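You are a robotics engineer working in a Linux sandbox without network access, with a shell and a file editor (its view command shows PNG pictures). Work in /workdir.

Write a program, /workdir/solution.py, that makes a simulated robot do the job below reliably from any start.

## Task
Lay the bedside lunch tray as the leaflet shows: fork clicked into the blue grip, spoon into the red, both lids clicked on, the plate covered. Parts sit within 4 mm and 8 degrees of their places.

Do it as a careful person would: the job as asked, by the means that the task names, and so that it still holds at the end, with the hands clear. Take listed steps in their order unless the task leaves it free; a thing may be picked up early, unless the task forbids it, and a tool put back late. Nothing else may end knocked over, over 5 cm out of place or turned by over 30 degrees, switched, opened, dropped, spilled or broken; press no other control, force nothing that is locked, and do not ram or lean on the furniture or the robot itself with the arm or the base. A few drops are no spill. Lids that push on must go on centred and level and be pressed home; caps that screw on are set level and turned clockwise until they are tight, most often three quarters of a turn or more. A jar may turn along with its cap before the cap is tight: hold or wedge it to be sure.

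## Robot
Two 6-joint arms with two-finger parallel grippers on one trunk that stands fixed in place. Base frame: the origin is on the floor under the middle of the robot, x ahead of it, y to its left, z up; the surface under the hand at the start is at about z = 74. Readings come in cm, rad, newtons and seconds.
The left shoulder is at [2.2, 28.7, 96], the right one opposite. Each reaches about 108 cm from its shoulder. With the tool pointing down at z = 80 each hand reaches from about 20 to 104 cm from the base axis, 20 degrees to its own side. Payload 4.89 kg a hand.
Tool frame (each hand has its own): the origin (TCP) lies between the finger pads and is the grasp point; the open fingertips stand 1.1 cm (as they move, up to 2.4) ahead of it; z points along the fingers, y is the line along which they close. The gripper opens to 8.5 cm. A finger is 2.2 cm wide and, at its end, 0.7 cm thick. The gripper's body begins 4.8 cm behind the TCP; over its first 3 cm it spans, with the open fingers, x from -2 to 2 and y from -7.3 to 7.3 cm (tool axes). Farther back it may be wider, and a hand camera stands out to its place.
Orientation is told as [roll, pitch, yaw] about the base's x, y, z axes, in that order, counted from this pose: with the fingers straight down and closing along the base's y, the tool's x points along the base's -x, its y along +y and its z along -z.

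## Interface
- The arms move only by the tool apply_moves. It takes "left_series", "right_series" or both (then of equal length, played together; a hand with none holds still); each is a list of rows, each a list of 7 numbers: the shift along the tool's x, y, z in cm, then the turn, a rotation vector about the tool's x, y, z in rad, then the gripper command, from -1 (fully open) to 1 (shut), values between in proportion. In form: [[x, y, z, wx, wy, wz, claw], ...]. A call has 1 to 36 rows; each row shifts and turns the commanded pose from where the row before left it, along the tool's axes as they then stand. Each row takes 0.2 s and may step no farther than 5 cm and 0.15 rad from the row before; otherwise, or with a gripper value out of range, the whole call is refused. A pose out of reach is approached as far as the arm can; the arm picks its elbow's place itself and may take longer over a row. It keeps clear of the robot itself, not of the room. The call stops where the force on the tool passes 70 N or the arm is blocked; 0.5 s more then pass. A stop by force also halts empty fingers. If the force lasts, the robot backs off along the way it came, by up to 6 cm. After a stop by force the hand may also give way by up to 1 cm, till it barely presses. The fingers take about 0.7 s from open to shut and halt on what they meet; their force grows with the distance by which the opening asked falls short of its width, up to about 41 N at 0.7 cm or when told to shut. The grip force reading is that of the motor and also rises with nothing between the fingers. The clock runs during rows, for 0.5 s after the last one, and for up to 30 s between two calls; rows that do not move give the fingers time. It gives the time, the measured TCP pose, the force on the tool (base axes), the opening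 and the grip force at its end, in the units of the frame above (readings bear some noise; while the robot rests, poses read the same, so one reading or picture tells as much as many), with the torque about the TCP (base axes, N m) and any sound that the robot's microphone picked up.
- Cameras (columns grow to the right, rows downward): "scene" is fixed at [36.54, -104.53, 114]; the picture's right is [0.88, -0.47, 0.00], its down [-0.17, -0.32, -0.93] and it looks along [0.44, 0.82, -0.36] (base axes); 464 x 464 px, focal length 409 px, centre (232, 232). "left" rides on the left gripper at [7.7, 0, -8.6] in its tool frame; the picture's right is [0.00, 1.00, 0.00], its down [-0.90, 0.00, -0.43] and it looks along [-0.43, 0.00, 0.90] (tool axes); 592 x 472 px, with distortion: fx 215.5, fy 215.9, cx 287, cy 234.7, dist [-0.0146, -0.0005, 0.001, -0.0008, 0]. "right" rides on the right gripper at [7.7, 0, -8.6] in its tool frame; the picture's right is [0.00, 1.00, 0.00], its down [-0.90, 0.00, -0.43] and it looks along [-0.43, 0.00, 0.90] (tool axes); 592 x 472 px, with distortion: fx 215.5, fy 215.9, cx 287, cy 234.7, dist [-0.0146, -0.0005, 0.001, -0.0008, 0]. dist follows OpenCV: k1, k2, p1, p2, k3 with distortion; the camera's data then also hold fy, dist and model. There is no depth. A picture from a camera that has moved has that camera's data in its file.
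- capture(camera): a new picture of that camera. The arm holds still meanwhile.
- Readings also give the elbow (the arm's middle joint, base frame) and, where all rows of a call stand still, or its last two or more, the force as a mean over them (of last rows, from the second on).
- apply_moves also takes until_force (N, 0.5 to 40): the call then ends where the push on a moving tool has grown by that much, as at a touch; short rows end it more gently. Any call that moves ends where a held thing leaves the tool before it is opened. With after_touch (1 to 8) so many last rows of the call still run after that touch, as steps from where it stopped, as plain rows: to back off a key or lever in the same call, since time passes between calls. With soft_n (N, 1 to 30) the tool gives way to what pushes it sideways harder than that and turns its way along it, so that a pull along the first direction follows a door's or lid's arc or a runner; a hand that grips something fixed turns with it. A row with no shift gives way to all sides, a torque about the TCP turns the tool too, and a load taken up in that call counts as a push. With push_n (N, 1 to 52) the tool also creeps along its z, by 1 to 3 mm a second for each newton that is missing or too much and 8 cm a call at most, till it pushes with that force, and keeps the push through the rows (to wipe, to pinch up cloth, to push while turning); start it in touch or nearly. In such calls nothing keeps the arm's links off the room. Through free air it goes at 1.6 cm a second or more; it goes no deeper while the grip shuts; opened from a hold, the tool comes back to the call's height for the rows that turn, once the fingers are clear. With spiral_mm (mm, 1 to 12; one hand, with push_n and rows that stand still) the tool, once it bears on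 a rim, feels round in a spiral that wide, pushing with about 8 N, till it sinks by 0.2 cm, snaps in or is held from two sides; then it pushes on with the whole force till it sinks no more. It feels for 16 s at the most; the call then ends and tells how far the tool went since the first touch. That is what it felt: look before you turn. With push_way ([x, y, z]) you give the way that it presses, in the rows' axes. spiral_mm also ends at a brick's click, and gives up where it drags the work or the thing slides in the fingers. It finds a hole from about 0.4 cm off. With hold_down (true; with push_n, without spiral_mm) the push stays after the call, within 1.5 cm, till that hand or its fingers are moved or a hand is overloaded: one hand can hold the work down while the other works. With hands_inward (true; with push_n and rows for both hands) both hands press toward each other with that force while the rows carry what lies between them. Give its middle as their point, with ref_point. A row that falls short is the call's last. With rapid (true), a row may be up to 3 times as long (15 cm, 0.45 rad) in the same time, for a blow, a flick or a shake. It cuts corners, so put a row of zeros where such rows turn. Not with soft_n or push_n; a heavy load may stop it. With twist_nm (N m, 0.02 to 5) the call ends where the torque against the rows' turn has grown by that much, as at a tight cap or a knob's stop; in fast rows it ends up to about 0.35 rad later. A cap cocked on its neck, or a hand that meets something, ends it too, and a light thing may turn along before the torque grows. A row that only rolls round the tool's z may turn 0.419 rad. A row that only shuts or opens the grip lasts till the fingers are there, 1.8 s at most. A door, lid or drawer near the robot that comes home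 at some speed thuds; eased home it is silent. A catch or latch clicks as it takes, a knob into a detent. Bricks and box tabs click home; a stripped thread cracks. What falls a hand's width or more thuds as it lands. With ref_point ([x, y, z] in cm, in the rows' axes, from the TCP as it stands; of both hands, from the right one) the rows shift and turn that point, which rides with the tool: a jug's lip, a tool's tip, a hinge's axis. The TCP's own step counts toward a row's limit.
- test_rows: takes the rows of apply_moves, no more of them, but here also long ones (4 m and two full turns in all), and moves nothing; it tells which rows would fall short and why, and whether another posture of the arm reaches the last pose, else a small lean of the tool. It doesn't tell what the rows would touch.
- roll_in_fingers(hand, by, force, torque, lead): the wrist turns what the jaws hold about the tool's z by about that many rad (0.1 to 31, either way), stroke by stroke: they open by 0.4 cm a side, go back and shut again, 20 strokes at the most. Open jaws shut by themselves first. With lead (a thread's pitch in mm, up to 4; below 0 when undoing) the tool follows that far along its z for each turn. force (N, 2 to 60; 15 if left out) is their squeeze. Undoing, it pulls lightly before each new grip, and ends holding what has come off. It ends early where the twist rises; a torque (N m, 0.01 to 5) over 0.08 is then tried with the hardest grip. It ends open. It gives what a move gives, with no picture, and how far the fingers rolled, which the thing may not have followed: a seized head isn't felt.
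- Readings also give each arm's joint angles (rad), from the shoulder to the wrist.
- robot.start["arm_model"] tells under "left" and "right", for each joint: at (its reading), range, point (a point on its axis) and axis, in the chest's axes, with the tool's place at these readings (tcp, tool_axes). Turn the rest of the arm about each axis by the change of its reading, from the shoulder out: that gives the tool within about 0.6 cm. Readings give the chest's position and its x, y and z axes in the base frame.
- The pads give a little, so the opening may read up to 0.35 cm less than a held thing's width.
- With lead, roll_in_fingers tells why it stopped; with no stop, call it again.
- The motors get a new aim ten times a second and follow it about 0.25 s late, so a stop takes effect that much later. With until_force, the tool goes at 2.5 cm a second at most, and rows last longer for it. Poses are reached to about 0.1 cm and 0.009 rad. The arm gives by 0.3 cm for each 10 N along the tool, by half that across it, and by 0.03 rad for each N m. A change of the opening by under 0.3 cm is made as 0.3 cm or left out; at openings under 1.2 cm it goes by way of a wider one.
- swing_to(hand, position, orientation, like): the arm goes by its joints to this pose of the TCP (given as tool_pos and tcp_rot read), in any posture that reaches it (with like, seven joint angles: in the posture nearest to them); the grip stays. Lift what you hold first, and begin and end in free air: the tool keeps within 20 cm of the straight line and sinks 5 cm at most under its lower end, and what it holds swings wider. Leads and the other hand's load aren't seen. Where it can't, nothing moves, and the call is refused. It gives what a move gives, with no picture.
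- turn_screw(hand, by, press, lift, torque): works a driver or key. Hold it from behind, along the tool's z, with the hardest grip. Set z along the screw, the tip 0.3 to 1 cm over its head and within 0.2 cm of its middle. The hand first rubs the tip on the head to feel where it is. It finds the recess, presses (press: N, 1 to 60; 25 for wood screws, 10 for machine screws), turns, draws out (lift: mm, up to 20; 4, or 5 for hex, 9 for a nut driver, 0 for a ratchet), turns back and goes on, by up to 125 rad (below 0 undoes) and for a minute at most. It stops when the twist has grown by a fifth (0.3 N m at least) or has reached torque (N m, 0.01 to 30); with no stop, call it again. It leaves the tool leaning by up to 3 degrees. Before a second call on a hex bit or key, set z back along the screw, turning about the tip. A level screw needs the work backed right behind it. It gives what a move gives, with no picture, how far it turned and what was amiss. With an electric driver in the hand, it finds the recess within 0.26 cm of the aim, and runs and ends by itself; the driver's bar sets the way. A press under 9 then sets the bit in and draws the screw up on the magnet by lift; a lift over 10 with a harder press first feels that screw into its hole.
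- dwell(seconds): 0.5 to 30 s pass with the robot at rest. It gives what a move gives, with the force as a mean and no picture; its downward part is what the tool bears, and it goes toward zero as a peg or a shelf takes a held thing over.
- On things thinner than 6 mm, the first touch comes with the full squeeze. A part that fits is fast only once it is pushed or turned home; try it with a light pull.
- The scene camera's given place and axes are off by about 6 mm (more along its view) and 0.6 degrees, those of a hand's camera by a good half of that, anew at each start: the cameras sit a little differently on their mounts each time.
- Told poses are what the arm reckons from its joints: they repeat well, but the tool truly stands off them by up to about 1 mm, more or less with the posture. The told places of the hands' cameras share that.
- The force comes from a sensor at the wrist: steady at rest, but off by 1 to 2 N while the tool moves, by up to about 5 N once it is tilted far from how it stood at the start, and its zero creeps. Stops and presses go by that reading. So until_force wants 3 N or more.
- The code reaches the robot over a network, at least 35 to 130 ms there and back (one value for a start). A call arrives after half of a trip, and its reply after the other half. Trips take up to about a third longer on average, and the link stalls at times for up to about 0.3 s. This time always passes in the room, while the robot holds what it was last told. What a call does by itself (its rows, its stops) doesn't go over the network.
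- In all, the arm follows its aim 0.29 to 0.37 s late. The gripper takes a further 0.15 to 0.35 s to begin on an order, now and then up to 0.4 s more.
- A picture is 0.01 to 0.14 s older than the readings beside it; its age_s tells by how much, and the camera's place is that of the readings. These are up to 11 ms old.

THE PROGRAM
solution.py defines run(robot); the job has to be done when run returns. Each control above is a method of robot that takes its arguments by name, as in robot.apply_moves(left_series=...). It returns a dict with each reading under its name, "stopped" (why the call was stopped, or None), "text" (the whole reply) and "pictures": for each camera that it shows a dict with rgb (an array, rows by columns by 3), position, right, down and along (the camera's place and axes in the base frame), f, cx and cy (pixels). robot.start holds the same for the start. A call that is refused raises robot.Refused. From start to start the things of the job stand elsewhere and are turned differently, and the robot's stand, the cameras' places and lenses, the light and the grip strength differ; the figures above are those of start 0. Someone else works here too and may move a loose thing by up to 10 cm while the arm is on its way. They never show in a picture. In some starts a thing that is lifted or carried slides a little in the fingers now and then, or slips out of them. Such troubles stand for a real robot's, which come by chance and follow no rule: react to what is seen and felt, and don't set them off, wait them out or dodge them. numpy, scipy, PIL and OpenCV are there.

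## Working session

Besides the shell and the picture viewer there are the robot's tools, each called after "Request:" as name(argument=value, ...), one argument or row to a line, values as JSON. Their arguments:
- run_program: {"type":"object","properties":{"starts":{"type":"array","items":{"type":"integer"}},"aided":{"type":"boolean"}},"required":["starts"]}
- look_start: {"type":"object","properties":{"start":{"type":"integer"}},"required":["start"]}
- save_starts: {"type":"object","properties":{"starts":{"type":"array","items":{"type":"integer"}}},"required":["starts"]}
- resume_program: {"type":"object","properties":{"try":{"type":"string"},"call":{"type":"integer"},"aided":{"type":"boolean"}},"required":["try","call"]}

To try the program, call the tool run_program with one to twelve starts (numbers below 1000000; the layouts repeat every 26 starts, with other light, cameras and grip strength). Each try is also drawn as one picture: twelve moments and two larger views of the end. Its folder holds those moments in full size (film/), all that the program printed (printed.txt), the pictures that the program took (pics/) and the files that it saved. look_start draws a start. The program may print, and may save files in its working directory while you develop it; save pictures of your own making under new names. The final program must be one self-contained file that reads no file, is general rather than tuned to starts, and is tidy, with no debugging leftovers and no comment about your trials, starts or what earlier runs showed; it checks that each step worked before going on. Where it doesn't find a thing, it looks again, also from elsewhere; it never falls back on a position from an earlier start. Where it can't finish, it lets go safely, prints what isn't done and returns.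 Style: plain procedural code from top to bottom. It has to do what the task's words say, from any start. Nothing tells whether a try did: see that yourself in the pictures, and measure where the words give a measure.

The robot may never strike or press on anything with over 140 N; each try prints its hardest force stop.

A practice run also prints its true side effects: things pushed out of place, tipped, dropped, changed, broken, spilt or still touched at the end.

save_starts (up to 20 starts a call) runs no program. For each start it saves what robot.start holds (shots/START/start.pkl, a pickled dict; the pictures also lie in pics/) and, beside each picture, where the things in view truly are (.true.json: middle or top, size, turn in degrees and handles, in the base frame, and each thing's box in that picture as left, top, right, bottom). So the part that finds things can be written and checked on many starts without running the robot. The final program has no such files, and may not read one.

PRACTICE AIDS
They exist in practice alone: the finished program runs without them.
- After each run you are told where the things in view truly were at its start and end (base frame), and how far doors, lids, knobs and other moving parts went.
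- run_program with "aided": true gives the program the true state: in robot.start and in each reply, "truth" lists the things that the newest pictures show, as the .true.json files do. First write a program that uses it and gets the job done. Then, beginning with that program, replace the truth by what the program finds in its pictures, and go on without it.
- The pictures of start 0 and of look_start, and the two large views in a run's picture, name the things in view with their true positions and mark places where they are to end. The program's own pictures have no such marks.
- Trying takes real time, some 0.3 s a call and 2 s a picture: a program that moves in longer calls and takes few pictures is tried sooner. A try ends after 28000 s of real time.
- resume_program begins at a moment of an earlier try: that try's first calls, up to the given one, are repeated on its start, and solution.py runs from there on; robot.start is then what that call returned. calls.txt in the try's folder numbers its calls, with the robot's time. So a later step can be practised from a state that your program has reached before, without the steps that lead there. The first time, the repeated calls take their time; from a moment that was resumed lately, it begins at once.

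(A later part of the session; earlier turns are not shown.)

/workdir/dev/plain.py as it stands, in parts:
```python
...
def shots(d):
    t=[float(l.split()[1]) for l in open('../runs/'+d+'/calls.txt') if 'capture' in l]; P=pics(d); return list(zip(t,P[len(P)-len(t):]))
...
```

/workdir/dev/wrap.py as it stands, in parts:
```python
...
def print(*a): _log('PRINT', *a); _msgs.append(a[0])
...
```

View /workdir/runs/038_start1033/film.png

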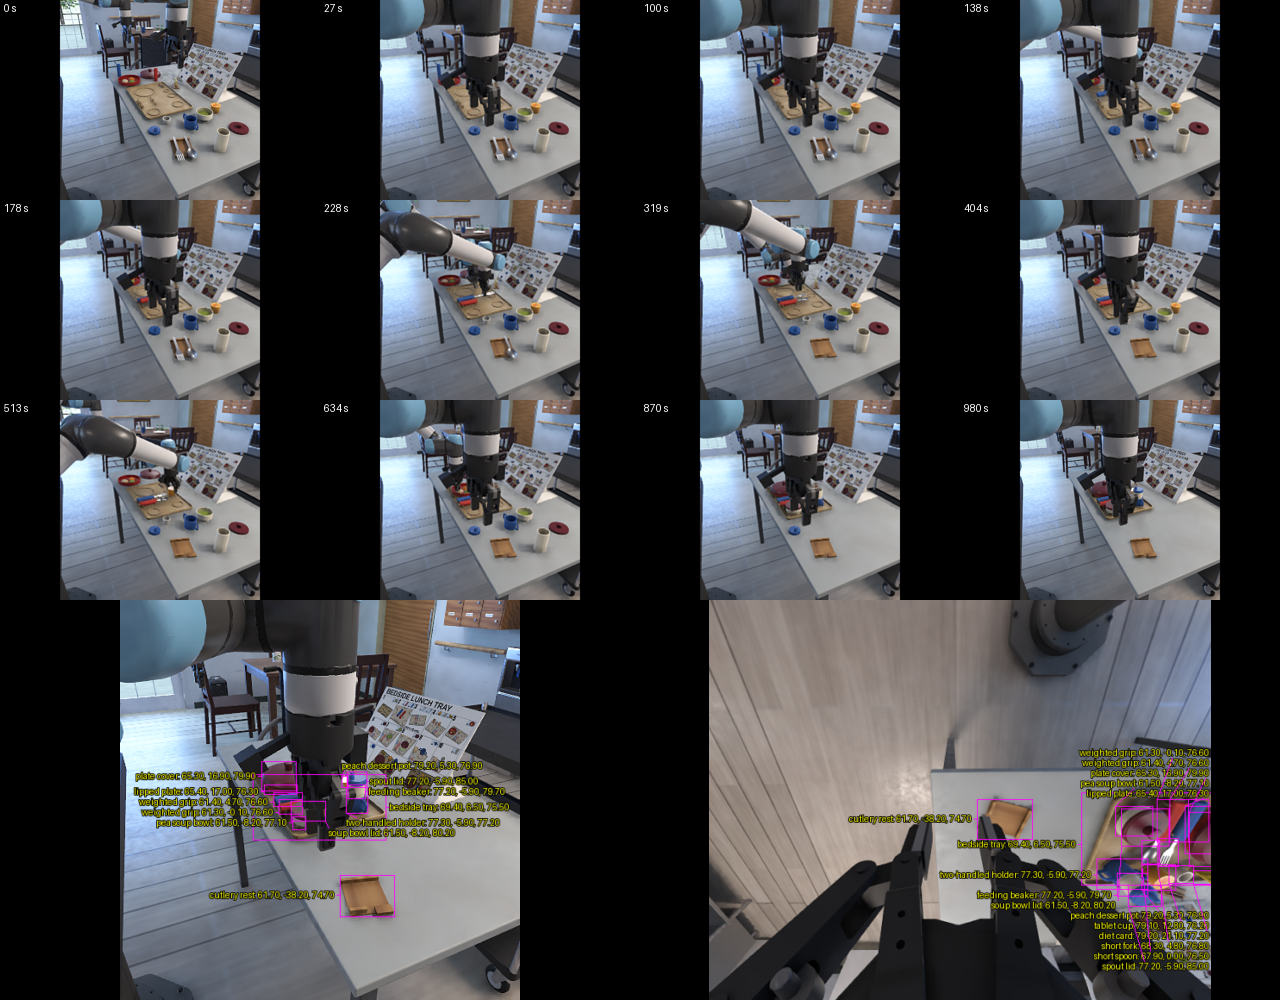

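```bash
cd /workdir/dev; cat plain.py; sed -n 330,470p ../src/e_task.py; sed -n 628,760p ../src/e_task.py; grep -n '"spout lid"' ../src/[a-d]*.py
```

```text
"""views of a try that ran without logging"""
exec(open('lib.py').read())
import json
def pics(d): return sorted((f for f in glob.glob('../runs/'+d+'/pics/*.png') if not f.split('/')[-1].startswith('000_')),key=lambda f:int(f.split('/')[-1].split('_')[0]))
def shots(d):
    t=[float(l.split()[1]) for l in open('../runs/'+d+'/calls.txt') if 'capture' in l]; P=pics(d); return list(zip(t,P[len(P)-len(t):]))
def plain_view(f):
    j=json.load(open(f[:-4]+'.json')); j['rgb']=cv2.imread(f)[...,::-1].copy(); h=f[:-4].split('_')[-1]
    C=pose(*j['position']); C[:3,:3]=np.c_[j['right'],j['down'],j['along']]; T=C@inv(CAMERA); r={}
    for s in SIDE:
        F=T if s==h else pose(46,50*SIDE[s],103)@DOWN
        r.update({s+'_tool_pos':F[:3,3],s+'_tcp_rot':Rotation.from_matrix((F@inv(DOWN))[:3,:3]).as_euler('xyz'),s+'_grip_width':8.5})
    STATE['robot'].p=j; STATE['reading']=r; return photograph(h)
def sheet(d,a,b,cols=4,w=320):
    I=[]
    for t,f in shots(d):
        if a<=t<=b: im=cv2.resize(cv2.imread(f)[:400],(w,w*400//592),interpolation=cv2.INTER_AREA); cv2.putText(im,'%.0f %s'%(t,f[:-4].split('_')[-1][0]),(3,14),0,.5,(0,255,255),1); I.append(im)
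    I+=[I[0]*0]*(-len(I)%cols); cv2.imwrite('../tmp/a.png',np.vstack([np.hstack(I[k:k+cols]) for k in range(0,len(I),cols)]))
            views = look_at(hand, (WORLD[name] + end)[:3, 3] / 2, 36, ((0, 0), (0, -20), (-40, -30)), 1)
            if any(watch(view, name) for view in views):
                continue
        jaws(hand, gap)
        travel(hand, backed_off(WORLD[name] @ grasp))
        if recheck(name, photograph(hand)) > 0.8:
            continue
        settle(hand, backed_off(WORLD[name] @ grasp, 0.8))
        view = photograph(hand)
        if recheck(name, view) > 0.25:
            continue
        if watched < 3 and watch(view, name):
            watched += 1
            continue
        aim = pose(z=-deeper) @ WORLD[name] @ grasp
        STATE["tried"].append(aim)
        if not move(hand, aim, 0.6, until_force=4):
            settle(hand, aim)
        if distance(tool(hand), aim) < 0.3 + 1.3 * deeper:
            jaws(hand, spec["squeeze"])
            if (abs(opening(hand) - spec["width"]) < min(0.5, 0.6 * spec["width"])
                    and STATE["reading"][hand + "_grip_force"] > 2):
                in_tool = inv(grasp)
                in_tool[2, 3] = (inv(tool(hand)) @ WORLD[name])[2, 3]
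                HELD[hand] = name, in_tool
                STATE["origin"] = WORLD[name] = tool(hand) @ in_tool
                return hand, end
            jaws(hand, gap)
        move(hand, backed_off(tool(hand)))
        break
    raise RuntimeError("the %s could not be grasped" % name)


def lift(hand):
    move(hand, pose(z=2.5) @ tool(hand), 1.0)
    recheck_load(hand)


def let_go(hand):
    """Open the fingers a little and draw them back."""
    name, _ = HELD.pop(hand)
    jaws(hand, GRASPS[name]["width"] + 0.8)
    move(hand, backed_off(tool(hand), 0.5), 1.0)
    jaws(hand, GRASPS[name]["gap"])
    move(hand, backed_off(tool(hand), 0.5))


def put(hand, goal, depth):
    """Lower the held part into its place, feeling for the way in, and let go."""
    name = HELD[hand][0]

    def aim(x, y, z):
        return pose(*WORLD["tray"][:3, :3] @ (x, y, z)) @ goal @ inv(HELD[hand][1])

    travel(hand, aim(0, 0, depth + 2.2))
    for x, y in NUDGES:
        view = recheck_load(hand)
        if gone("tray", view):
            raise RuntimeError("the tray is not where it was")
        if name == "card":  # its slot is so narrow that both have to be measured in one picture
            seen, _ = fit("tray", [view], WORLD["tray"], (0.2, 0.2, 0, 0, 0, 0.004), pivot=goal)
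            x, y = (x, y) + (seen @ inv(WORLD["tray"]) @ goal - goal)[:3, 3] @ WORLD["tray"][:3, :2]
        settle(hand, aim(x, y, depth + 0.5))
        move(hand, aim(x, y, -0.7), 0.2, until_force=3)
        if tool(hand)[2, 3] < aim(x, y, 0.3)[2, 3]:
            let_go(hand)
            WORLD[name] = goal
            return
        move(hand, aim(x, y, depth + 1.2), 1.0)
    raise RuntimeError("the %s does not go into its place" % name)


def put_back(hand):
    """Set the held part down where it was taken, or else where it is. Cutlery on edge is tipped onto the tray."""
    name, in_tool = HELD[hand]
    spot = goal_of(name) @ pose(y=6.5, pitch=25) if on_edge(hand) else STATE["origin"]
    try:
        park(OTHER[hand])
        travel(hand, pose(z=2.0) @ spot @ inv(in_tool))
    finally:
        if hand in HELD:
            move(hand, pose(z=TABLE - tool(hand)[2, 3]) @ tool(hand), 0.3, until_force=3)
            let_go(hand)


def stopovers(name, clear_of):
    """Places for a part to wait in, likeliest first and away from some other parts."""
    if name in CRADLES:
        yield goal_of(name) @ BORE[1], STEPS[name][2]
    spots = np.array([(WORLD["tray"][0, 3] + x, y, TABLE) for x in range(-6, 30, 3) for y in range(-48, 49, 3)])
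    room = norm(np.concatenate(SOLIDS[name]) - middle(name), axis=1).max() + 1.5
    around_spots = spots[:, None] + np.concatenate([ring(radius, 0.1) for radius in np.linspace(0, room, 6)])
    spots = spots[headroom(relief("left", skip=[name])[2:3], around_spots)[0] > 0]
    for other in clear_of:
        spots = spots[norm(spots - middle(other, WORLD[other]), axis=1) > room + 12]
    spots = spots[np.argsort(norm(spots - (WORLD[name] + goal_of(name))[:3, 3] / 2, axis=1))]
    upright = [way for way in postures(name) if way[2, 2] > 0.9 and name != "card"]
    if name in TOPPLING:
        halfway = [pose(roll=90)]
    else:  # an overturned lid is let go so nearly upright that it tips the rest of the way
        axis, tilt = np.cross(WORLD[name][:3, 2], (0, 0, 1)), angle(WORLD[name][:3, 2], (0, 0, 1))
        halfway = [twist(np.r_[0, 0, 0, np.radians(tilt - rest) * axis / norm(axis)]) @ WORLD[name]
                   for rest in (30, 55) if tilt > rest]
    halfway = [grounded(name, pose(yaw=yaw) @ way) for way in halfway for yaw in range(0, 360, 45)]
    for ways in (upright[::len(upright) // 4 + 1], halfway):
        for spot in spots[:36:9]:
            for way in ways:
                yield pose(*spot) @ way, 0.3


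def carry(name, goal, depth):
    """Take a part, set it down at a goal and see where it has come to rest."""
    hand, end = take(name, goal)
    lift(hand)
    put(hand, end, depth)
    recheck(name, photograph(hand))
    return hand


def set_aside(name, clear_of=()):
    """Set a part down on a free spot from which one grasp takes it to its place; tell whether there was a way."""
    park_both()
    for stop, depth in stopovers(name, clear_of):
        if plan(name, WORLD[name], stop) and (clear_of or plan(name, stop, goal_of(name))):
            park(carry(name, lambda: stop, depth))
            return True
    return False


def touch_down(hand, end, depth):
    """Bring the closed fingertips to a pose and lower them from there till they touch."""
    jaws(hand, 0.0)
    travel(hand, backed_off(end))
    move(hand, end)
    if not move(hand, pose(z=-depth) @ end, 0.2, until_force=4):
        raise RuntimeError("the %s fingertips feel nothing" % hand)


def drag(name):
    """Slide or roll a part towards free room, under the fingertips."""
    points = place(WORLD[name], np.concatenate(SOLIDS[name]))
def press_lid(name):
    """Press a lid home with a fingertip on either side of its knob or spout."""
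    height, drop = LIDS[name]
    width = 3.4
    turns = (0, 180) if name == "spout lid" else range(0, 360, 15)
    tools = np.array([WORLD[name] @ pose(z=height + 0.4, yaw=90 + yaw) for yaw in turns])
    tools = tools @ DOWN @ pose(z=-tip_ahead(width))
    for hand in sorted(SIDE, key=lambda side: distance(tool(side), WORLD[name])):
        costs = approach_strain(hand, tools, width, relief(hand, skip=[name]))
        if np.isfinite(costs.min()):
            break
        park(hand)
    else:
        raise RuntimeError("the %s cannot be reached" % name)
    end = tools[costs.argmin()]
    park(OTHER[hand])
    jaws(hand, width)
    travel(hand, pose(z=4.0) @ end)
    settle(hand, end)
    clicked = push_till_click(hand, np.array([0, 0, -1.0]), 52, 3.6)
    move(hand, backed_off(end), 1.0)
    if not clicked:
        raise RuntimeError("the %s did not click on" % name)
    WORLD[name] = WORLD[name] @ pose(z=-drop)


def lay(name, again):
    """Do one step of the leaflet; on a later attempt, first see where things have got to."""
    for hand in list(HELD):
        put_back(hand)
    if name in WORLD and on_top(name) and not set_aside(on_top(name)):
        raise RuntimeError("the %s cannot be taken off" % on_top(name))
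    if again or name not in WORLD:
        search(name)
    if again and name in CUTLERY:
        note(STEPS[name][0], right_way_round(STEPS[name][0], [], WORLD[STEPS[name][0]]))
    if again:
        inspect()
    if STEPS[name][0] not in LAID + ["tray"]:
        raise RuntimeError("the %s has left its place" % STEPS[name][0])
    park_both()
    if name in CUTLERY:
        return insert(name)
    if misplaced(name) > 1 or name in LIDS and again > 2:
        make_way(name)
        carry(name, lambda: goal_of(name), STEPS[name][2])
        if misplaced(name) > 0.8:
            raise RuntimeError("the %s is not quite in its place" % name)
    if name in LIDS:
        press_lid(name)


def attempt(step, *arguments):
    """Run a step and tell whether it worked."""
    try:
        step(*arguments)
    except (RuntimeError, ValueError, LookupError) as problem:
        print("%.0f s: %s" % (STATE["reading"]["t"], problem))
        return False
    return True


def lay_all(tries):
    """Work through the steps that are still to do, each as soon as what it rests on is laid."""
    while True:
        due = [name for name, (base, _, _) in STEPS.items()
               if name not in LAID and base in LAID + ["tray"] and tries[name] < 8]
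        if not due:
            return
        tries[due[0]] += 1
        if attempt(lay, due[0], tries[due[0]] - 1):
            LAID.append(due[0])
            if due[0] in ("spoon", "beaker"):
                attempt(inspect)
            if due[0] == "spoon" and not attempt(level_cutlery):
                attempt(level_cutlery)


def run(robot):
    begin(robot)
    if attempt(survey) or attempt(survey):
        tries = dict.fromkeys(STEPS, 0)
        for _ in range(3):
            lay_all(tries)
            for hand in list(HELD):
                attempt(put_back, hand)
            laid = len(LAID)
            if attempt(inspect) and len(LAID) == laid:
                break
    for hand in SIDE:
        attempt(park, hand)
    left_over = [name for name in STEPS if name not in LAID or misplaced(name) > 1]
    print("not done: " + ", ".join(left_over) if left_over else "the tray is laid")
../src/a_model.py:141:    "spout lid": [turned((2.75, 0), (2.79, 0.95), (2.6, 1.32)),
../src/a_model.py:170:    "spout lid": (5.6, 0.0, 7.4, 0.0, 1.0, 0.75, 0.25, 130, 360, ALL_ROUND),
../src/a_model.py:192:    "spout lid": ("beaker", pose(z=8.4), 0.8),
../src/a_model.py:197:SLIM = TOPPLING + ("spout lid",)  # held between the jaws, which hide nothing of them
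../src/a_model.py:199:FALLS = {**dict.fromkeys(TOPPLING, (90,)), "cup": (40, 90), "pot": (40, 90), "spout lid": (115, 205)}
../src/a_model.py:201:LIDS = {"bowl lid": (1.1, 0.2), "spout lid": (1.3, 0.2)}
../src/d_see.py:45:    "spout lid": [ring(2.8, 0.9), ring(0.52, 3.35, y=-2.0) * [1, 0.76, 1], ring(1.0, 1.3, y=-2.0) * [1, 0.76, 1]],
../src/d_see.py:48:RIMS = {"card": slice(2), "cover": slice(0), "bowl lid": slice(0), "plate": slice(2), "spout lid": slice(1, 2)}
../src/d_see.py:81:    "spout lid": {"blue": around(2.0, 1.0)},
../src/d_see.py:352:         "spout lid": range(0, 360, 15)}
```

```bash
cd /workdir/dev; tail -75 ../runs/038_start1033/calls.txt | cut -c1-170; python - <<'E'
import glob,numpy as np
for f in sorted(glob.glob('ends_*.txt')):
    o=[]
    for line in open(f):
        s,rest=line.split(':'); P=[np.array(p.split(),float) for p in rest.split(';')]
        o.append('%s:%+d/%+d'%(s,(P[14][3]-P[0][3]+180)%360-180,(P[1][3]-P[0][3]+180)%360-180))
    print(' '.join(o))
E
```

```text
440 833.0 s apply_moves
441 834.1 s apply_moves
442 835.2 s apply_moves
443 835.3 s capture
444 838.8 s apply_moves
445 839.9 s apply_moves
446 841.0 s apply_moves
447 843.4 s apply_moves
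448 844.9 s apply_moves
449 844.9 s capture
450 850.4 s apply_moves
451 850.5 s capture
452 851.7 s apply_moves
453 858.2 s apply_moves
454 859.7 s apply_moves
455 861.4 s apply_moves
456 862.9 s apply_moves
457 864.2 s apply_moves
458 864.2 s capture
459 868.6 s apply_moves
460 870.1 s apply_moves
461 873.7 s apply_moves
462 873.8 s capture
463 876.9 s apply_moves
464 877.0 s capture
465 882.4 s apply_moves
466 882.4 s capture
467 889.8 s apply_moves
468 889.8 s capture
469 896.7 s apply_moves
470 901.5 s apply_moves
471 901.5 s capture
472 903.2 s apply_moves
473 905.8 s apply_moves
474 905.8 s capture
475 907.2 s apply_moves
476 907.2 s capture
477 910.7 s apply_moves
478 913.0 s apply_moves
479 914.6 s apply_moves
480 914.6 s capture
481 919.2 s apply_moves
482 919.2 s capture
483 920.4 s apply_moves
484 922.9 s apply_moves
485 924.4 s apply_moves
486 926.1 s apply_moves
487 927.6 s apply_moves
488 928.9 s apply_moves
489 929.0 s capture
490 931.4 s apply_moves
491 935.0 s apply_moves
492 936.2 s apply_moves
493 937.2 s apply_moves
494 938.1 s apply_moves
495 939.0 s apply_moves
496 939.9 s apply_moves
497 940.8 s apply_moves
498 941.7 s apply_moves
499 942.6 s apply_moves
500 943.5 s apply_moves
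501 944.4 s apply_moves
502 945.3 s apply_moves
503 946.9 s apply_moves
504 949.8 s apply_moves
505 953.5 s apply_moves
506 957.1 s apply_moves
507 957.1 s capture
508 960.3 s apply_moves
509 960.4 s capture
510 965.7 s apply_moves
511 965.8 s capture
512 973.1 s apply_moves
513 973.2 s capture
514 979.6 s apply_moves
1000:+0/+0 1001:+3/-4 1002:+0/+0 1003:+5/+0 1004:-1/+0 1005:+1/+2 1006:-2/+0 1007:-3/+0
1008:-1/+1 1009:+1/+0 1010:+2/+0 1011:+4/+0 1012:+3/+1 1013:+90/+1 1014:+1/-1 1015:+0/+1
1024:+2/+1 1025:-1/+2 1026:+2/+0 1027:+2/+0 1028:+1/+0 1029:-2/+1 1030:+0/-1 1031:-1/+0
1032:-2/-1 1033:-6/+0 1034:+1/-1 1035:+2/+0 1036:-1/-1 1037:+1/+2 1038:+2/+1 1039:-3/+1
```

```bash
cd /workdir/dev; cat lib.py; sed -n 1,60p ../src/d_see.py; sed -n 138,146p ../src/a_model.py; cat > t_sh.py <<'E'
exec(open('plain.py').read())
import fake
d='038_start1033'
I=[]
for t,f in shots(d):
    if 900<t<975:
        im=cv2.imread(f); cv2.putText(im,'%.0f %s'%(t,f[:-4].split('_')[-1][0]),(3,14),0,.5,(0,255,255),1); I.append(im[40:400,110:470])
I+=[I[0]*0]*(-len(I)%4); cv2.imwrite('../tmp/a.png',np.vstack([np.hstack(I[k:k+4]) for k in range(0,len(I),4)]))
E
python t_sh.py
```

```text
import sys,time,glob,pickle,os; os.environ['OMP_NUM_THREADS']='1'; sys.path[:0]=['/workdir','/workdir/dev']
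import tw
exec(compile(''.join(open(f'/workdir/src/{n}.py').read() for n in('a_model','b_plan','c_move','d_see','e_task')),'SRC','exec'))
np.set_printoptions(suppress=True,linewidth=200,precision=3)
class Rep:
    def capture(s,camera): return dict(pictures={camera:s.p})
def reset():
    STATE.clear(); WORLD.clear(); HELD.clear(); LAID.clear()
    STATE.update(gains={h:np.ones(3) for h in SIDE},robot=Rep(),tried=[],claw={},shoulder={h:np.array([6,42.*s,96]) for h,s in SIDE.items()},mount={h:np.eye(4) for h in SIDE})
def view_of(snap):
    p,t,l,h=snap[:4]; STATE['robot'].p=p; STATE['reading']=l; v=photograph(h); v['rgb']=p['rgb']; v['truth']=t; return v
def snaps(folder):
    S=pickle.load(open(folder+'/snaps.pkl','rb'))
    files=sorted((f for f in glob.glob(folder+'/pics/*.png') if not f.split('/')[-1].startswith('000_')),key=lambda f:int(f.split('/')[-1].split('_')[0]))
    for s,f in zip(S,files[len(files)-len(S):] if len(files)>len(S) else files): s['file']=f; s['folder']=folder
    return S
def restore(s):
    reset(); WORLD.update(s['world']); HELD.update(s['held']); LAID.extend(s['laid']); STATE['mount']=dict(s['mount']); STATE['gains'].update(s.get('gains') or gains_of(s['folder']))
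    return load_view(s)
def load_view(s):
    p=dict(s['pic']); p['rgb']=cv2.imread(s['file'])[:,:,::-1].copy()
    v=view_of((p,s['truth'],s['reading'],s['hand'])); v['id']=s['id']; return v
def draw(v,items,scale=2,box=None,gain=1.3,hidden=None,text=None):
    im=np.clip(cv2.resize(v['rgb'][:,:,::-1],None,fx=scale,fy=scale,interpolation=cv2.INTER_CUBIC)*gain,0,255).astype(np.uint8); allp=[]
    if hidden is not None: im[cv2.resize(hidden,None,fx=scale,fy=scale,interpolation=0)>900,0]=160
    for n,f in items:
        P=sample(outline(n,f,v)+(RIDGES if n=='tray' else []),spacing_for(n,60))[0]; uv=project(v,place(f,P)); allp.append(uv)
        for x,y in ((uv+.5)*scale-.5).round().astype(int):
            if 0<=x<im.shape[1] and 0<=y<im.shape[0]: cv2.circle(im,(int(x),int(y)),1,(0,255,0),-1)
    if box:
        c=np.clip(np.median(allp[0],0)*scale,box//2,[im.shape[1]-box//2,im.shape[0]-box//2]).astype(int); im=im[c[1]-box//2:c[1]+box//2,c[0]-box//2:c[0]+box//2].copy()
    if text: cv2.putText(im,text,(4,14),0,.45,(0,255,255))
    return im
from view import grid
def wrap(a,p=360): return (a+p/2)%p-p/2
TN={v:k for k,v in tw.NAMES.items()}; TN.update({'blue grip':'weighted grip','red grip':'weighted grip'})
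def centre(n,f):
    P=np.concatenate(SOLIDS[n]); return place(f,(P.min(0)+P.max(0))[None]/2)[0]
def drawm(v,n,f,scale=3,box=520,text=''):
    hid=screen(v,n); im=draw(v,[],scale); P,found,w,across=match(n,v,hid,f,sample(outline(n,f,v),spacing_for(n,50)),.05,False); U=project(v,place(f,P)); off=((U-found)*across).sum(1)
    for p,o,ww in zip(U,off,w): cv2.circle(im,tuple(((p+.5)*scale-.5).round().astype(int)),2,(0,255,0) if ww*np.exp(-.5*o*o)>.45 else (0,0,255),-1)
    c=np.clip(project(v,centre(n,f)[None])[0]*scale,box//2,[im.shape[1]-box//2,im.shape[0]-box//2]).astype(int); im=im[c[1]-box//2:c[1]+box//2,c[0]-box//2:c[0]+box//2].copy()
    cv2.putText(im,text,(4,14),0,.5,(0,255,255)); return im
_G={}
def gains_of(folder):
    if folder not in _G:
        _G[folder]={}; keep=dict(WORLD),dict(HELD),dict(STATE['mount']); S=snaps(folder); t=[s for s in S if 'tray' in s['world']][0]
        WORLD.clear(); HELD.clear(); STATE['mount']=dict(t['mount']); V=[load_view(s) for s in S[:8]]
        balance(V,place(t['world']['tray'],block((-17,17),(-11,11),(FLOOR,FLOOR))),1.); _G[folder]=dict(STATE['gains'])
        WORLD.update(keep[0]); HELD.update(keep[1]); STATE['mount']=keep[2]
    return _G[folder]

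# ------------------------------------------------------------------ vision

def chain(*corners):
    return np.array(corners, float)


def mirrored(z, *half):
    """A closed flat outline from its right half."""
    points = np.array([(x, y, z) for x, y in half], float)
    return np.r_[points, points[::-1] * [-1, 1, 1], points[:1]]


def around(radius, z, x=0.0, y=0.0):
    return ring(radius, z, x, y)[:48:8]


# Edges that show from any side above, besides a thing's silhouette.
LINES = {
    "tray": [chain((x, -11.5, 1.72), (x, 11.5, 1.72)) for x in (-20, -19.67, 19.67, 20)]
    + [chain((a, s * y, 1.72), (b, s * y, 1.72))
       for a, b, s in ((-17.5, 17.5, 1), (-17.5, -3, -1), (12, 17.5, -1)) for y in (13.67, 14)],
    "leaflet": [place(LEAN, line) for line in (
        chain((-21, 0, 29.7), (-21, 0, 0), (21, 0, 0), (21, 0, 29.7), (-21, 0, 29.7)),
        chain((7, 0, 2), (16.7, 0, 2), (16.7, 0, 8.7), (7, 0, 8.7), (7, 0, 2)))],
    "rest": [chain((4.2, 2.5, 0.6), (4.2, -5.2, 0.6)), chain((-4.2, 2.5, 0.6), (-4.2, -5.2, 0.6)),
             chain((-4.2, -5.3, 1.4), (4.2, -5.3, 1.4))]
    + [chain((x, -6.1, 1.6), (x, 1.7, 1.6)) for x in (-3.02, -1.98, 1.98, 3.02)],
    "blue grip": [ring(1.27, 10), ring(0.62, 10)],
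    "red grip": [ring(1.27, 10), ring(0.62, 10)],
    "fork": [mirrored(0.2, (0.3, -6.6), (0.52, -6.0), (0.52, 1.5), (1.27, 2.9), (1.27, 4.0))]
    + [chain((x + s, 4.2, 0.3), (x + s, 7.2, 0.6)) for x in (-1.08, -0.36, 0.36, 1.08) for s in (-0.12, 0.12)],
    "spoon": [mirrored(0.2, (0.52, 1.3), (0.52, -6.0), (0.3, -6.6))[:-1], ring(1.68, 0.3) * [1, 1.55, 1] + [0, 4.0, 0]],
    "pot": [ring(2.6, 4.42)],
    "cup": [ring(2.0, 3.02), ring(1.68, 3.02)],
    "card": [chain((-2.95, y, 5), (2.95, y, 5)) for y in (-0.17, 0.17)]
    + [chain((x, 0, 1.3), (x, 0, 5)) for x in (-2.95, 2.95)],
    "plate": [ring(8.25, 3.17), ring(7.85, 3.2)] + [ring(2.33, 1.3, x, y) for x, y in MOUNDS],
    "cover": [ring(8.8, 0.7)],
    "bowl": [ring(4.17, 4.7), ring(3.81, 4.7)],
    "bowl lid": [ring(4.5, 0.7)],
    "holder": [ring(2.86, 5.0), ring(2.55, 5.0)]
    + [chain((3.1 * s, y, 4.5), (5.6 * s, y, 4.5)) for s in (1, -1) for y in (-0.4, 0.4)],
    "beaker": [ring(2.42, 9.17), ring(2.11, 9.17)],
    "spout lid": [ring(2.8, 0.9), ring(0.52, 3.35, y=-2.0) * [1, 0.76, 1], ring(1.0, 1.3, y=-2.0) * [1, 0.76, 1]],
}
# Which of those lines are true edges; the others only stand in for the silhouette in a first search.
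RIMS = {"card": slice(2), "cover": slice(0), "bowl lid": slice(0), "plate": slice(2), "spout lid": slice(1, 2)}
RIDGES = [ring(radius, 1.2, x, y) for x, y, radius in RINGS.values()]
# Edges that run on past the ends of cutlery belong to something else, and count against it.
BEYOND = [chain((x, a, 0.2), (x, b, 0.2)) for x in (-0.52, 0.52) for a, b in ((-12, -7.5), (8, 12.5))]

# Hue and its leeway in degrees, least and most saturation.
COLOURS = {"red": (-6, 14, 0.55, 1), "maroon": (-10, 20, 0.17, 0.6), "orange": (30, 9, 0.42, 1),
           "yellow": (52, 10, 0.4, 1), "green": (76, 20, 0.22, 1), "blue": (223, 10, 0.42, 1),
           "tan": (32, 7, 0.2, 0.42), "brown": (26, 6, 0.35, 0.65), "pale": (0, 180, 0, 0.29)}
TRAY_COLOUR = np.array([1.175, 1.0, 0.79])  # red, green and blue under plain light
SPINE = chain(*((0, 0, z) for z in (0.4, 2.5, 5, 7.5, 9.3)))

# Points of each thing that show a known colour.
    "holder": [turned((2.8, 0), (2.88, 0.3), (2.86, 5.0))]
    + [block((3.0 * s, 6.1 * s), (-0.4, 0.4), (1.5, 4.8)) for s in (1, -1)],
    "beaker": [turned((2.36, 0), (2.44, 0.3), (2.42, 9.2))],
    "spout lid": [turned((2.75, 0), (2.79, 0.95), (2.6, 1.32)),
                  turned((1.0, 1.3), (0.52, 3.35), y=-2.0) * [1, 0.76, 1]],
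}

# What is in the way of a hand that reaches into the plate.
HOLLOW = {"plate": [ring(8.0, 0.9)] + hoop(7.9, 3.17) + hoop(8.15, 3.17)
```

View /workdir/tmp/a.png

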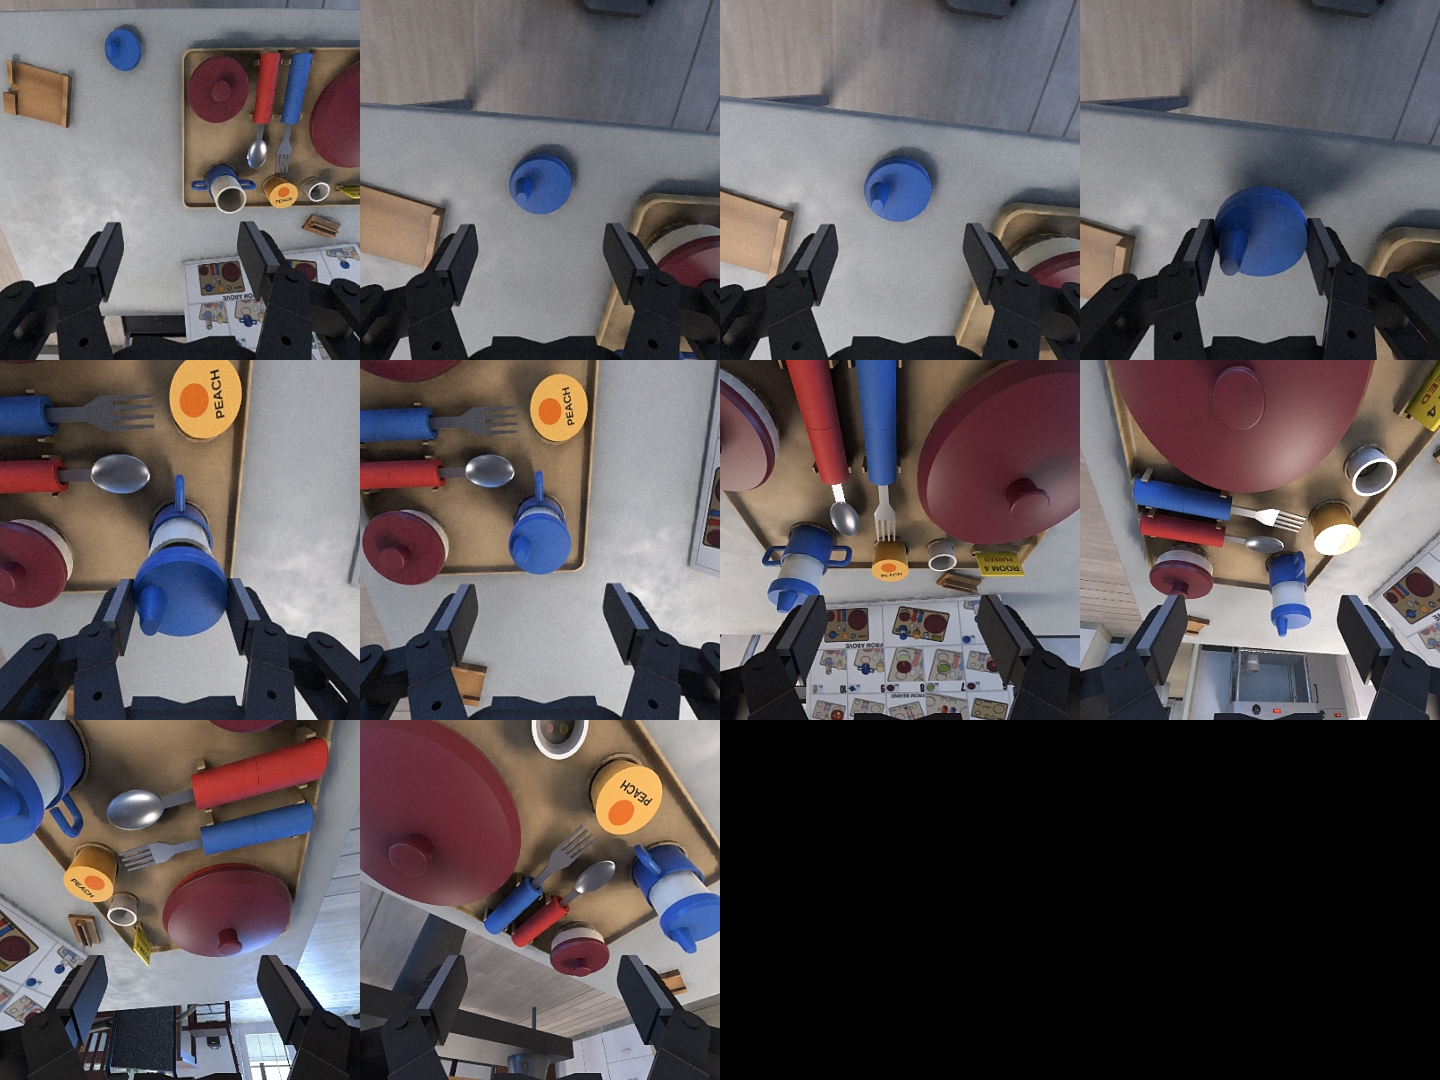

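```bash
cd /workdir/dev; sed -n 95,345p ../src/d_see.py; grep -n "def resting" -A10 ../src/*.py
```

```text
    power = (dx * dx + dy * dy).sum(2)
    noise = float(np.sqrt(np.median(power)))
    grain = np.dstack([(dx * dx - dy * dy).sum(2), 2 * (dx * dy).sum(2)]) / (power + (2 * noise + 0.01) ** 2)[..., None]
    nominal = tool(hand) @ CAMERA
    hands = [place(tool(side), piece)
             for side in SIDE for piece in hand_pieces(opening(side))[:5 if side == hand else 7]]
    return {"hand": hand, "hands": hands,
            "camera": nominal @ twist(untwist(inv(nominal) @ told) / 2),
            "focal": np.array([picture["f"], picture["fy"]]), "middle": np.array([picture["cx"], picture["cy"]]) - 0.5,
            "lens": picture["dist"], "tone": tone, "grain": grain, "noise": noise,
            "colour": (cv2.GaussianBlur(rgb, (0, 0), 1) / 255).astype(np.float16)}


def camera_of(view):
    return view["camera"] @ STATE["mount"][view["hand"]]


def project(view, points, camera=None):
    """Pixels of base-frame points; points behind or far beside the camera fall outside the picture."""
    camera = camera_of(view) if camera is None else camera
    local = (points - camera[:3, 3]) @ camera[:3, :3]
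    depth = np.maximum(local[..., 2], 0.05)
    x, y = local[..., 0] / depth, local[..., 1] / depth
    k1, k2, p1, p2, k3 = view["lens"]
    square = np.minimum(x * x + y * y, 5)
    gain = 1 + square * (k1 + square * (k2 + square * k3)) + 2 * np.clip(p1 * y + p2 * x, -0.1, 0.1)
    return np.stack([x * gain + p2 * square, y * gain + p1 * square], -1) * view["focal"] + view["middle"]


def lookup(image, pixels):
    """Values of an image at pixels; its border stands for all that lies outside."""
    columns = np.clip(pixels[..., 0] + 0.5, 0, image.shape[1] - 1).astype(int)
    return image[np.clip(pixels[..., 1] + 0.5, 0, image.shape[0] - 1).astype(int), columns]


def screen(view, name):
    """For each pixel, the height below which a point of this thing may be hidden there."""
    held = name in [part for part, _ in HELD.values()]
    pieces = [] if held and name in SLIM else [(piece, np.inf) for piece in view["hands"]]
    if not held:
        slack = {"tray": 0.3, "fork": -1.0, "spoon": -1.0}
        pieces += [(piece, piece[:, 2].max() - slack.get(other, 0.8)) for other, frame in WORLD.items()
                   if other != name for piece in (place(frame, piece) for piece in SOLIDS[other])]
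    camera = camera_of(view)
    image = np.zeros(view["tone"].shape[:2], np.float32)
    for piece, top in sorted(pieces, key=lambda pair: pair[1]):
        piece = piece[(piece - camera[:3, 3]) @ camera[:3, 2] > 0.5]
        if len(piece):
            hull = cv2.convexHull(np.round(project(view, piece)).astype(np.int32))
            cv2.fillConvexPoly(image, hull, float(min(top, 1e3)))
    image[[0, -1]] = image[:, [0, -1]] = 1e3
    return cv2.dilate(image, np.ones((5, 5)))


def sample(lines, spacing):
    """Evenly spaced points on polylines, and a second point just ahead of each."""
    pairs = []
    for line in lines:
        marks = np.r_[0, np.cumsum(norm(np.diff(line, axis=0), axis=1))]
        count = max(2, int(marks[-1] / spacing))
        at = (np.arange(count) + 0.5) * marks[-1] / count + np.array([[0], [0.01]])
        pairs.append(np.stack([np.interp(at, marks, line[:, axis]) for axis in range(3)], -1))
    return np.concatenate(pairs, 1)


def spacing_for(name, count):
    return sum(norm(np.diff(line, axis=0), axis=1).sum() for line in LINES[name]) / count


def outline(name, frame, view):
    """The edges of a thing as this view should show them, as polylines in its own frame."""
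    if name in ("tray", "leaflet", "rest", "fork", "spoon"):
        return LINES[name]
    eye = (inv(frame) @ camera_of(view))[2, 3]
    lines = [line for line in LINES[name][RIMS.get(name, slice(None))] if eye > line[0, 2] + 1]
    for piece in SOLIDS[name][:1 if name == "holder" else None]:
        hull = cv2.convexHull(project(view, place(frame, piece)).astype(np.float32), returnPoints=False)[:, 0]
        lines = lines + [piece[np.r_[hull, hull[0]]]]
    return lines


def balance(views, points, strength):
    """Set each camera's colour gains so that the warmer of these points show the colour of the tray."""
    for hand in SIDE:
        shown = np.concatenate([
            lookup(view["colour"], pixels)[lookup(screen(view, "tray"), pixels) < points[:, 2]]
            for view in views if view["hand"] == hand for pixels in [project(view, points)]]) + np.float32(0.002)
        shown = shown[np.argsort(shown[:, 0] / shown[:, 2])][int(0.7 * len(shown)):int(0.85 * len(shown)) + 1]
        STATE["gains"][hand] = (TRAY_COLOUR / np.median(shown / shown[:, 1:2], 0)) ** strength


def tint(view, colour, pixels):
    """How much some pixels look like a colour, from 0 to 1; glare may be any colour."""
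    usual, leeway, least, most = COLOURS[colour]
    rgb = lookup(view["colour"], pixels).astype(np.float32) * STATE["gains"][view["hand"]].astype(np.float32)
    hue, saturation, value = cv2.cvtColor(rgb.reshape(1, -1, 3), cv2.COLOR_RGB2HSV)[0].T.reshape(3, *rgb.shape[:-1])
    off = np.abs((hue - usual + 180) % 360 - 180) - leeway
    alike = 1 - np.maximum(off / 8, np.maximum(least - saturation, saturation - most) / 0.15)
    return np.clip(alike, 0.55 * ((value > 0.9) & (saturation < 0.25)), 1)


def colour_score(name, views, screens, frames):
    """Share of a thing's spots that show their colour, for each of many poses."""
    shares = []
    for colour, spots in SPOTS[name].items():
        points = place(frames, spots)
        total, seen = 0.0, 0.0
        for view, hidden in zip(views, screens):
            pixels = project(view, points)
            free = lookup(hidden, pixels) < points[..., 2]
            total, seen = total + (tint(view, colour, pixels) * free).sum(1), seen + free.sum(1)
        shares.append((total + 0.3) / (seen + 1))
    return np.mean(shares, 0)


def likeness(name, views, screens, frames, slack, rough=False):
    """Score many like poses by the colours and by the grain along the edges, to within slack cm."""
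    colour = colour_score(name, views, screens, frames)
    keep = colour > max(0.33, 0.6 * colour.max())
    likely = frames[colour.argmax()]
    against = sample(BEYOND, 1.5) if name in CUTLERY and rough else np.zeros((2, 0, 3))
    total, seen = 0.0, 0.0
    for view, hidden in zip(views, screens):
        lines = LINES[name] if rough else outline(name, likely, view)
        model = sample(lines + (RIDGES if name == "tray" else []), spacing_for(name, 32))
        weights = np.r_[np.ones(model.shape[1]), np.full(against.shape[1], -1.6)]
        points = place(frames[keep, None], np.concatenate([model, against], 1))
        pixels = project(view, points)
        dx, dy = np.moveaxis(pixels[:, 1] - pixels[:, 0], -1, 0)
        blur = np.clip(round(220 * slack / (camera_of(view)[2, 3] - likely[2, 3] + 3)) / 2, 0.5, 5)
        if view.get("blurred", (0,))[0] != blur:
            view["blurred"] = blur, cv2.GaussianBlur(view["grain"], (0, 0), blur)
        edge = lookup(view["blurred"][1], pixels[:, 0])
        edge = ((dy * dy - dx * dx) * edge[..., 0] - 2 * dx * dy * edge[..., 1]) / (dx * dx + dy * dy + 1e-12)
        free = lookup(hidden, pixels[:, 0]) < points[:, 0, :, 2]
        total += (np.where(weights > 0, edge, np.maximum(edge, 0)) * free) @ weights
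        seen += free[:, weights > 0].sum(1)
    colour[keep] *= total / (seen + 12)
    return colour * keep


def scan(name, views, screens, frames, radius, step, count):
    """Shift each of the poses over a grid; give so many separate fits, best first."""
    line = np.arange(-int(radius / step), int(radius / step) + 1) * step
    shifts = twist(np.stack(np.meshgrid(line, line, 0, 0, 0, 0), -1).reshape(-1, 6))
    scores = np.array([likeness(name, views, screens, shifts @ frame, step, frame[2, 2] > 0.9) for frame in frames])
    for frame, score in zip(frames, scores):
        for other in WORLD.keys() - {name, "tray", "rest", "stand"}:
            score[norm((shifts[:, :3, 3] + frame[:3, 3] - WORLD[other][:3, 3]) * [1, 1, 4], axis=1) < 1.5] = 0
    axes = np.array(frames)[:, :3, 1 if name in CUTLERY else 2]
    fits = []
    while len(fits) < count and scores.max() > 0:
        which, where = np.unravel_index(scores.argmax(), scores.shape)
        fits.append(shifts[where] @ frames[which])
        scores[np.ix_(axes @ axes[which] > 0.85, norm(shifts[:, :2, 3] - shifts[where, :2, 3], axis=1) < 1.5)] = 0
    return fits


def centred(name, frame):
    """Axes through a thing's middle along which its pose is varied: its own for cutlery, else the base's."""
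    return frame @ pose(*middle(name)) if name in CUTLERY else pose(*middle(name, frame))


def hunt(name, views, screens, frame, spread, pivot=None):
    """Try many poses round this one, ever nearer to the best so far."""
    trials = np.random.default_rng(0).normal(size=(100 * np.count_nonzero(spread), 6)) * spread
    trials[0] = 0
    for share in (1, 0.7, 0.5, 0.35, 0.2):
        about = centred(name, frame) if pivot is None else pivot
        frames = about @ twist(share * trials) @ inv(about) @ frame
        frame = frames[likeness(name, views, screens, frames, 0.5 * share).argmax()]
    return frame


def match(name, view, hidden, frame, model, window, ridge):
    """Find the picture's edge (or bright ridge) nearest to each model point, across its line.

    An edge counts for little unless the thing's colour shows beside it, beyond a strip of sheen.
    Gives the visible points, the pixels found, weights, and the normals there, shorter where the thing is near.
    """
    points = place(frame, model)
    pixels, ahead = project(view, points)
    free = lookup(hidden, pixels) < points[0, :, 2]
    points, pixels, along = points[0, free], pixels[free], (ahead - pixels)[free]
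    along /= norm(along, axis=1, keepdims=True) + 1e-12
    across = along[:, ::-1] * [1, -1]
    camera = camera_of(view)
    scale = view["focal"][0] / ((points - camera[:3, 3]) @ camera[:3, 2])
    stretch = np.maximum(scale / 10, 1) if ridge else np.ones(len(points))
    steps = np.arange(-24, 25) * 0.5
    offsets = steps * stretch[:, None]
    grid = (pixels[:, None, None] + offsets[..., None, None] * across[:, None, None]
            + np.arange(-2, 3)[:, None] * along[:, None, None]).astype(np.float32)
    if len(points) == 0:
        return model[0, free], pixels, scale, across
    profile = cv2.remap(view["tone"], grid.reshape(len(points), -1, 2), None, cv2.INTER_LINEAR)
    profile = profile.reshape(len(points), len(steps), 5, 3).mean(2)
    if ridge:
        strength = -12 * gaussian_filter1d(np.log(profile[..., 0] + 10), 2.6, order=2, mode="nearest")
    else:
        strength = 2 * norm(gaussian_filter1d(profile, 1.5, 1, order=1, mode="nearest"), axis=2)
        strength /= profile[:, 16:33, :1].mean(1) + 40
    left, middle, right = strength[:, :-2], strength[:, 1:-1], strength[:, 2:]
    peaks = (middle > left) & (middle >= right) & (lookup(hidden, grid[:, 1:-1, 2]) < points[:, 2:])
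    spots = offsets[:, 1:-1] + 0.25 * stretch[:, None] * (left - right) / np.minimum(left - 2 * middle + right, -1e-9)
    weights = peaks * np.maximum(middle, 0) ** 2 / (middle ** 2 + (1.5 * view["noise"] + 0.012) ** 2)
    own = np.max([tint(view, colour, grid[:, 1:-1, 2]) for colour in SPOTS[name]], 0)
    weights *= 0.25 + 0.75 * maximum_filter1d(own, 1 + 2 * max(5, round(0.8 * scale.mean())))
    reach = np.maximum(window * scale, 1.0)[:, None]
    best = np.arange(len(points)), np.argmax(weights * np.abs(middle) ** 0.3 * np.exp(-0.5 * (spots / reach) ** 2), 1)
    weights = weights[best] * (np.abs(spots[best]) < 3 * reach[:, 0])
    found = pixels + np.where(weights > 0, spots[best], 0)[:, None] * across
    return model[0, free], found, weights, across / np.maximum(0.07 * scale, 1)[:, None]


def polish(name, views, screens, frame, spread, pivot=None, mount_spread=(0,) * 6, windows=(0.35, 0.2, 0.1, 0.05)):
    """Fit a pose to the edges; give it with the share of its visible edges that were found.

    spread says how far it may be off (shift, turn) along the pivot's axes; mount_spread
    says the same of the cameras, whose mounts are then fitted too.
    """
    pivot = centred(name, frame) if pivot is None else pivot
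    spread = np.r_[spread, mount_spread, mount_spread].astype(float)
    free = np.flatnonzero(spread)
    mounts, change = dict(STATE["mount"]), np.zeros(18)

    def changed(values):
        return (pivot @ twist(values[:6]) @ inv(pivot) @ frame,
                {hand: mounts[hand] @ twist(values[6 + 6 * k:12 + 6 * k]) for k, hand in enumerate(SIDE)})

    def misfit(values):
        trial, trial_mounts = changed(values)
        return np.concatenate([
            ((project(view, place(trial, points), view["camera"] @ trial_mounts[view["hand"]]) - found) * across).sum(1)
            for view, (points, found, _, across) in matches])

    for window in windows:
        current, STATE["mount"] = changed(change)
        matches = []
        for view, hidden in zip(views, screens):
            model = sample(outline(name, current, view), spacing_for(name, 140 if name == "tray" else 50))
            matches.append((view, match(name, view, hidden, current, model, window, False)))
            if name == "tray":
                matches.append((view, match(name, view, hidden, current, sample(RIDGES, 0.6), window, True)))
        weights = np.concatenate([found[2] for _, found in matches])
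        for _ in range(3):
            errors = misfit(change)
            slopes = np.stack([misfit(change + 1e-4 * np.eye(18)[k]) - errors for k in free], 1) / 1e-4
            trust = weights / (1 + (errors / (0.5 + 6 * window)) ** 2)
            change[free] -= np.linalg.solve((slopes.T * trust) @ slopes + np.diag(spread[free] ** -2),
                                            (slopes.T * trust) @ errors + change[free] / spread[free] ** 2)
../src/d_see.py:355:def resting(name, frame):
../src/d_see.py-356-    """How far the pose of a thing may be off, if it rests at the height and tilt that it is known to have."""
../src/d_see.py-357-    return 0.5, 0.5, 0, 0, 0, 0.12 if name in TURNS or frame[2, 2] < 0.9 else 0
../src/d_see.py-358-
../src/d_see.py-359-
../src/d_see.py-360-def fit(name, views, frame, spread, **options):
../src/d_see.py-361-    """Fit a pose to pictures; give it with a grade from 0 to 1."""
../src/d_see.py-362-    screens = [screen(view, name) for view in views]
../src/d_see.py-363-    frame, edges = polish(name, views, screens, frame, spread, **options)
../src/d_see.py-364-    return frame, edges * (0.7 + 0.3 * colour_score(name, views, screens, frame[None])[0])
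../src/d_see.py-365-
```

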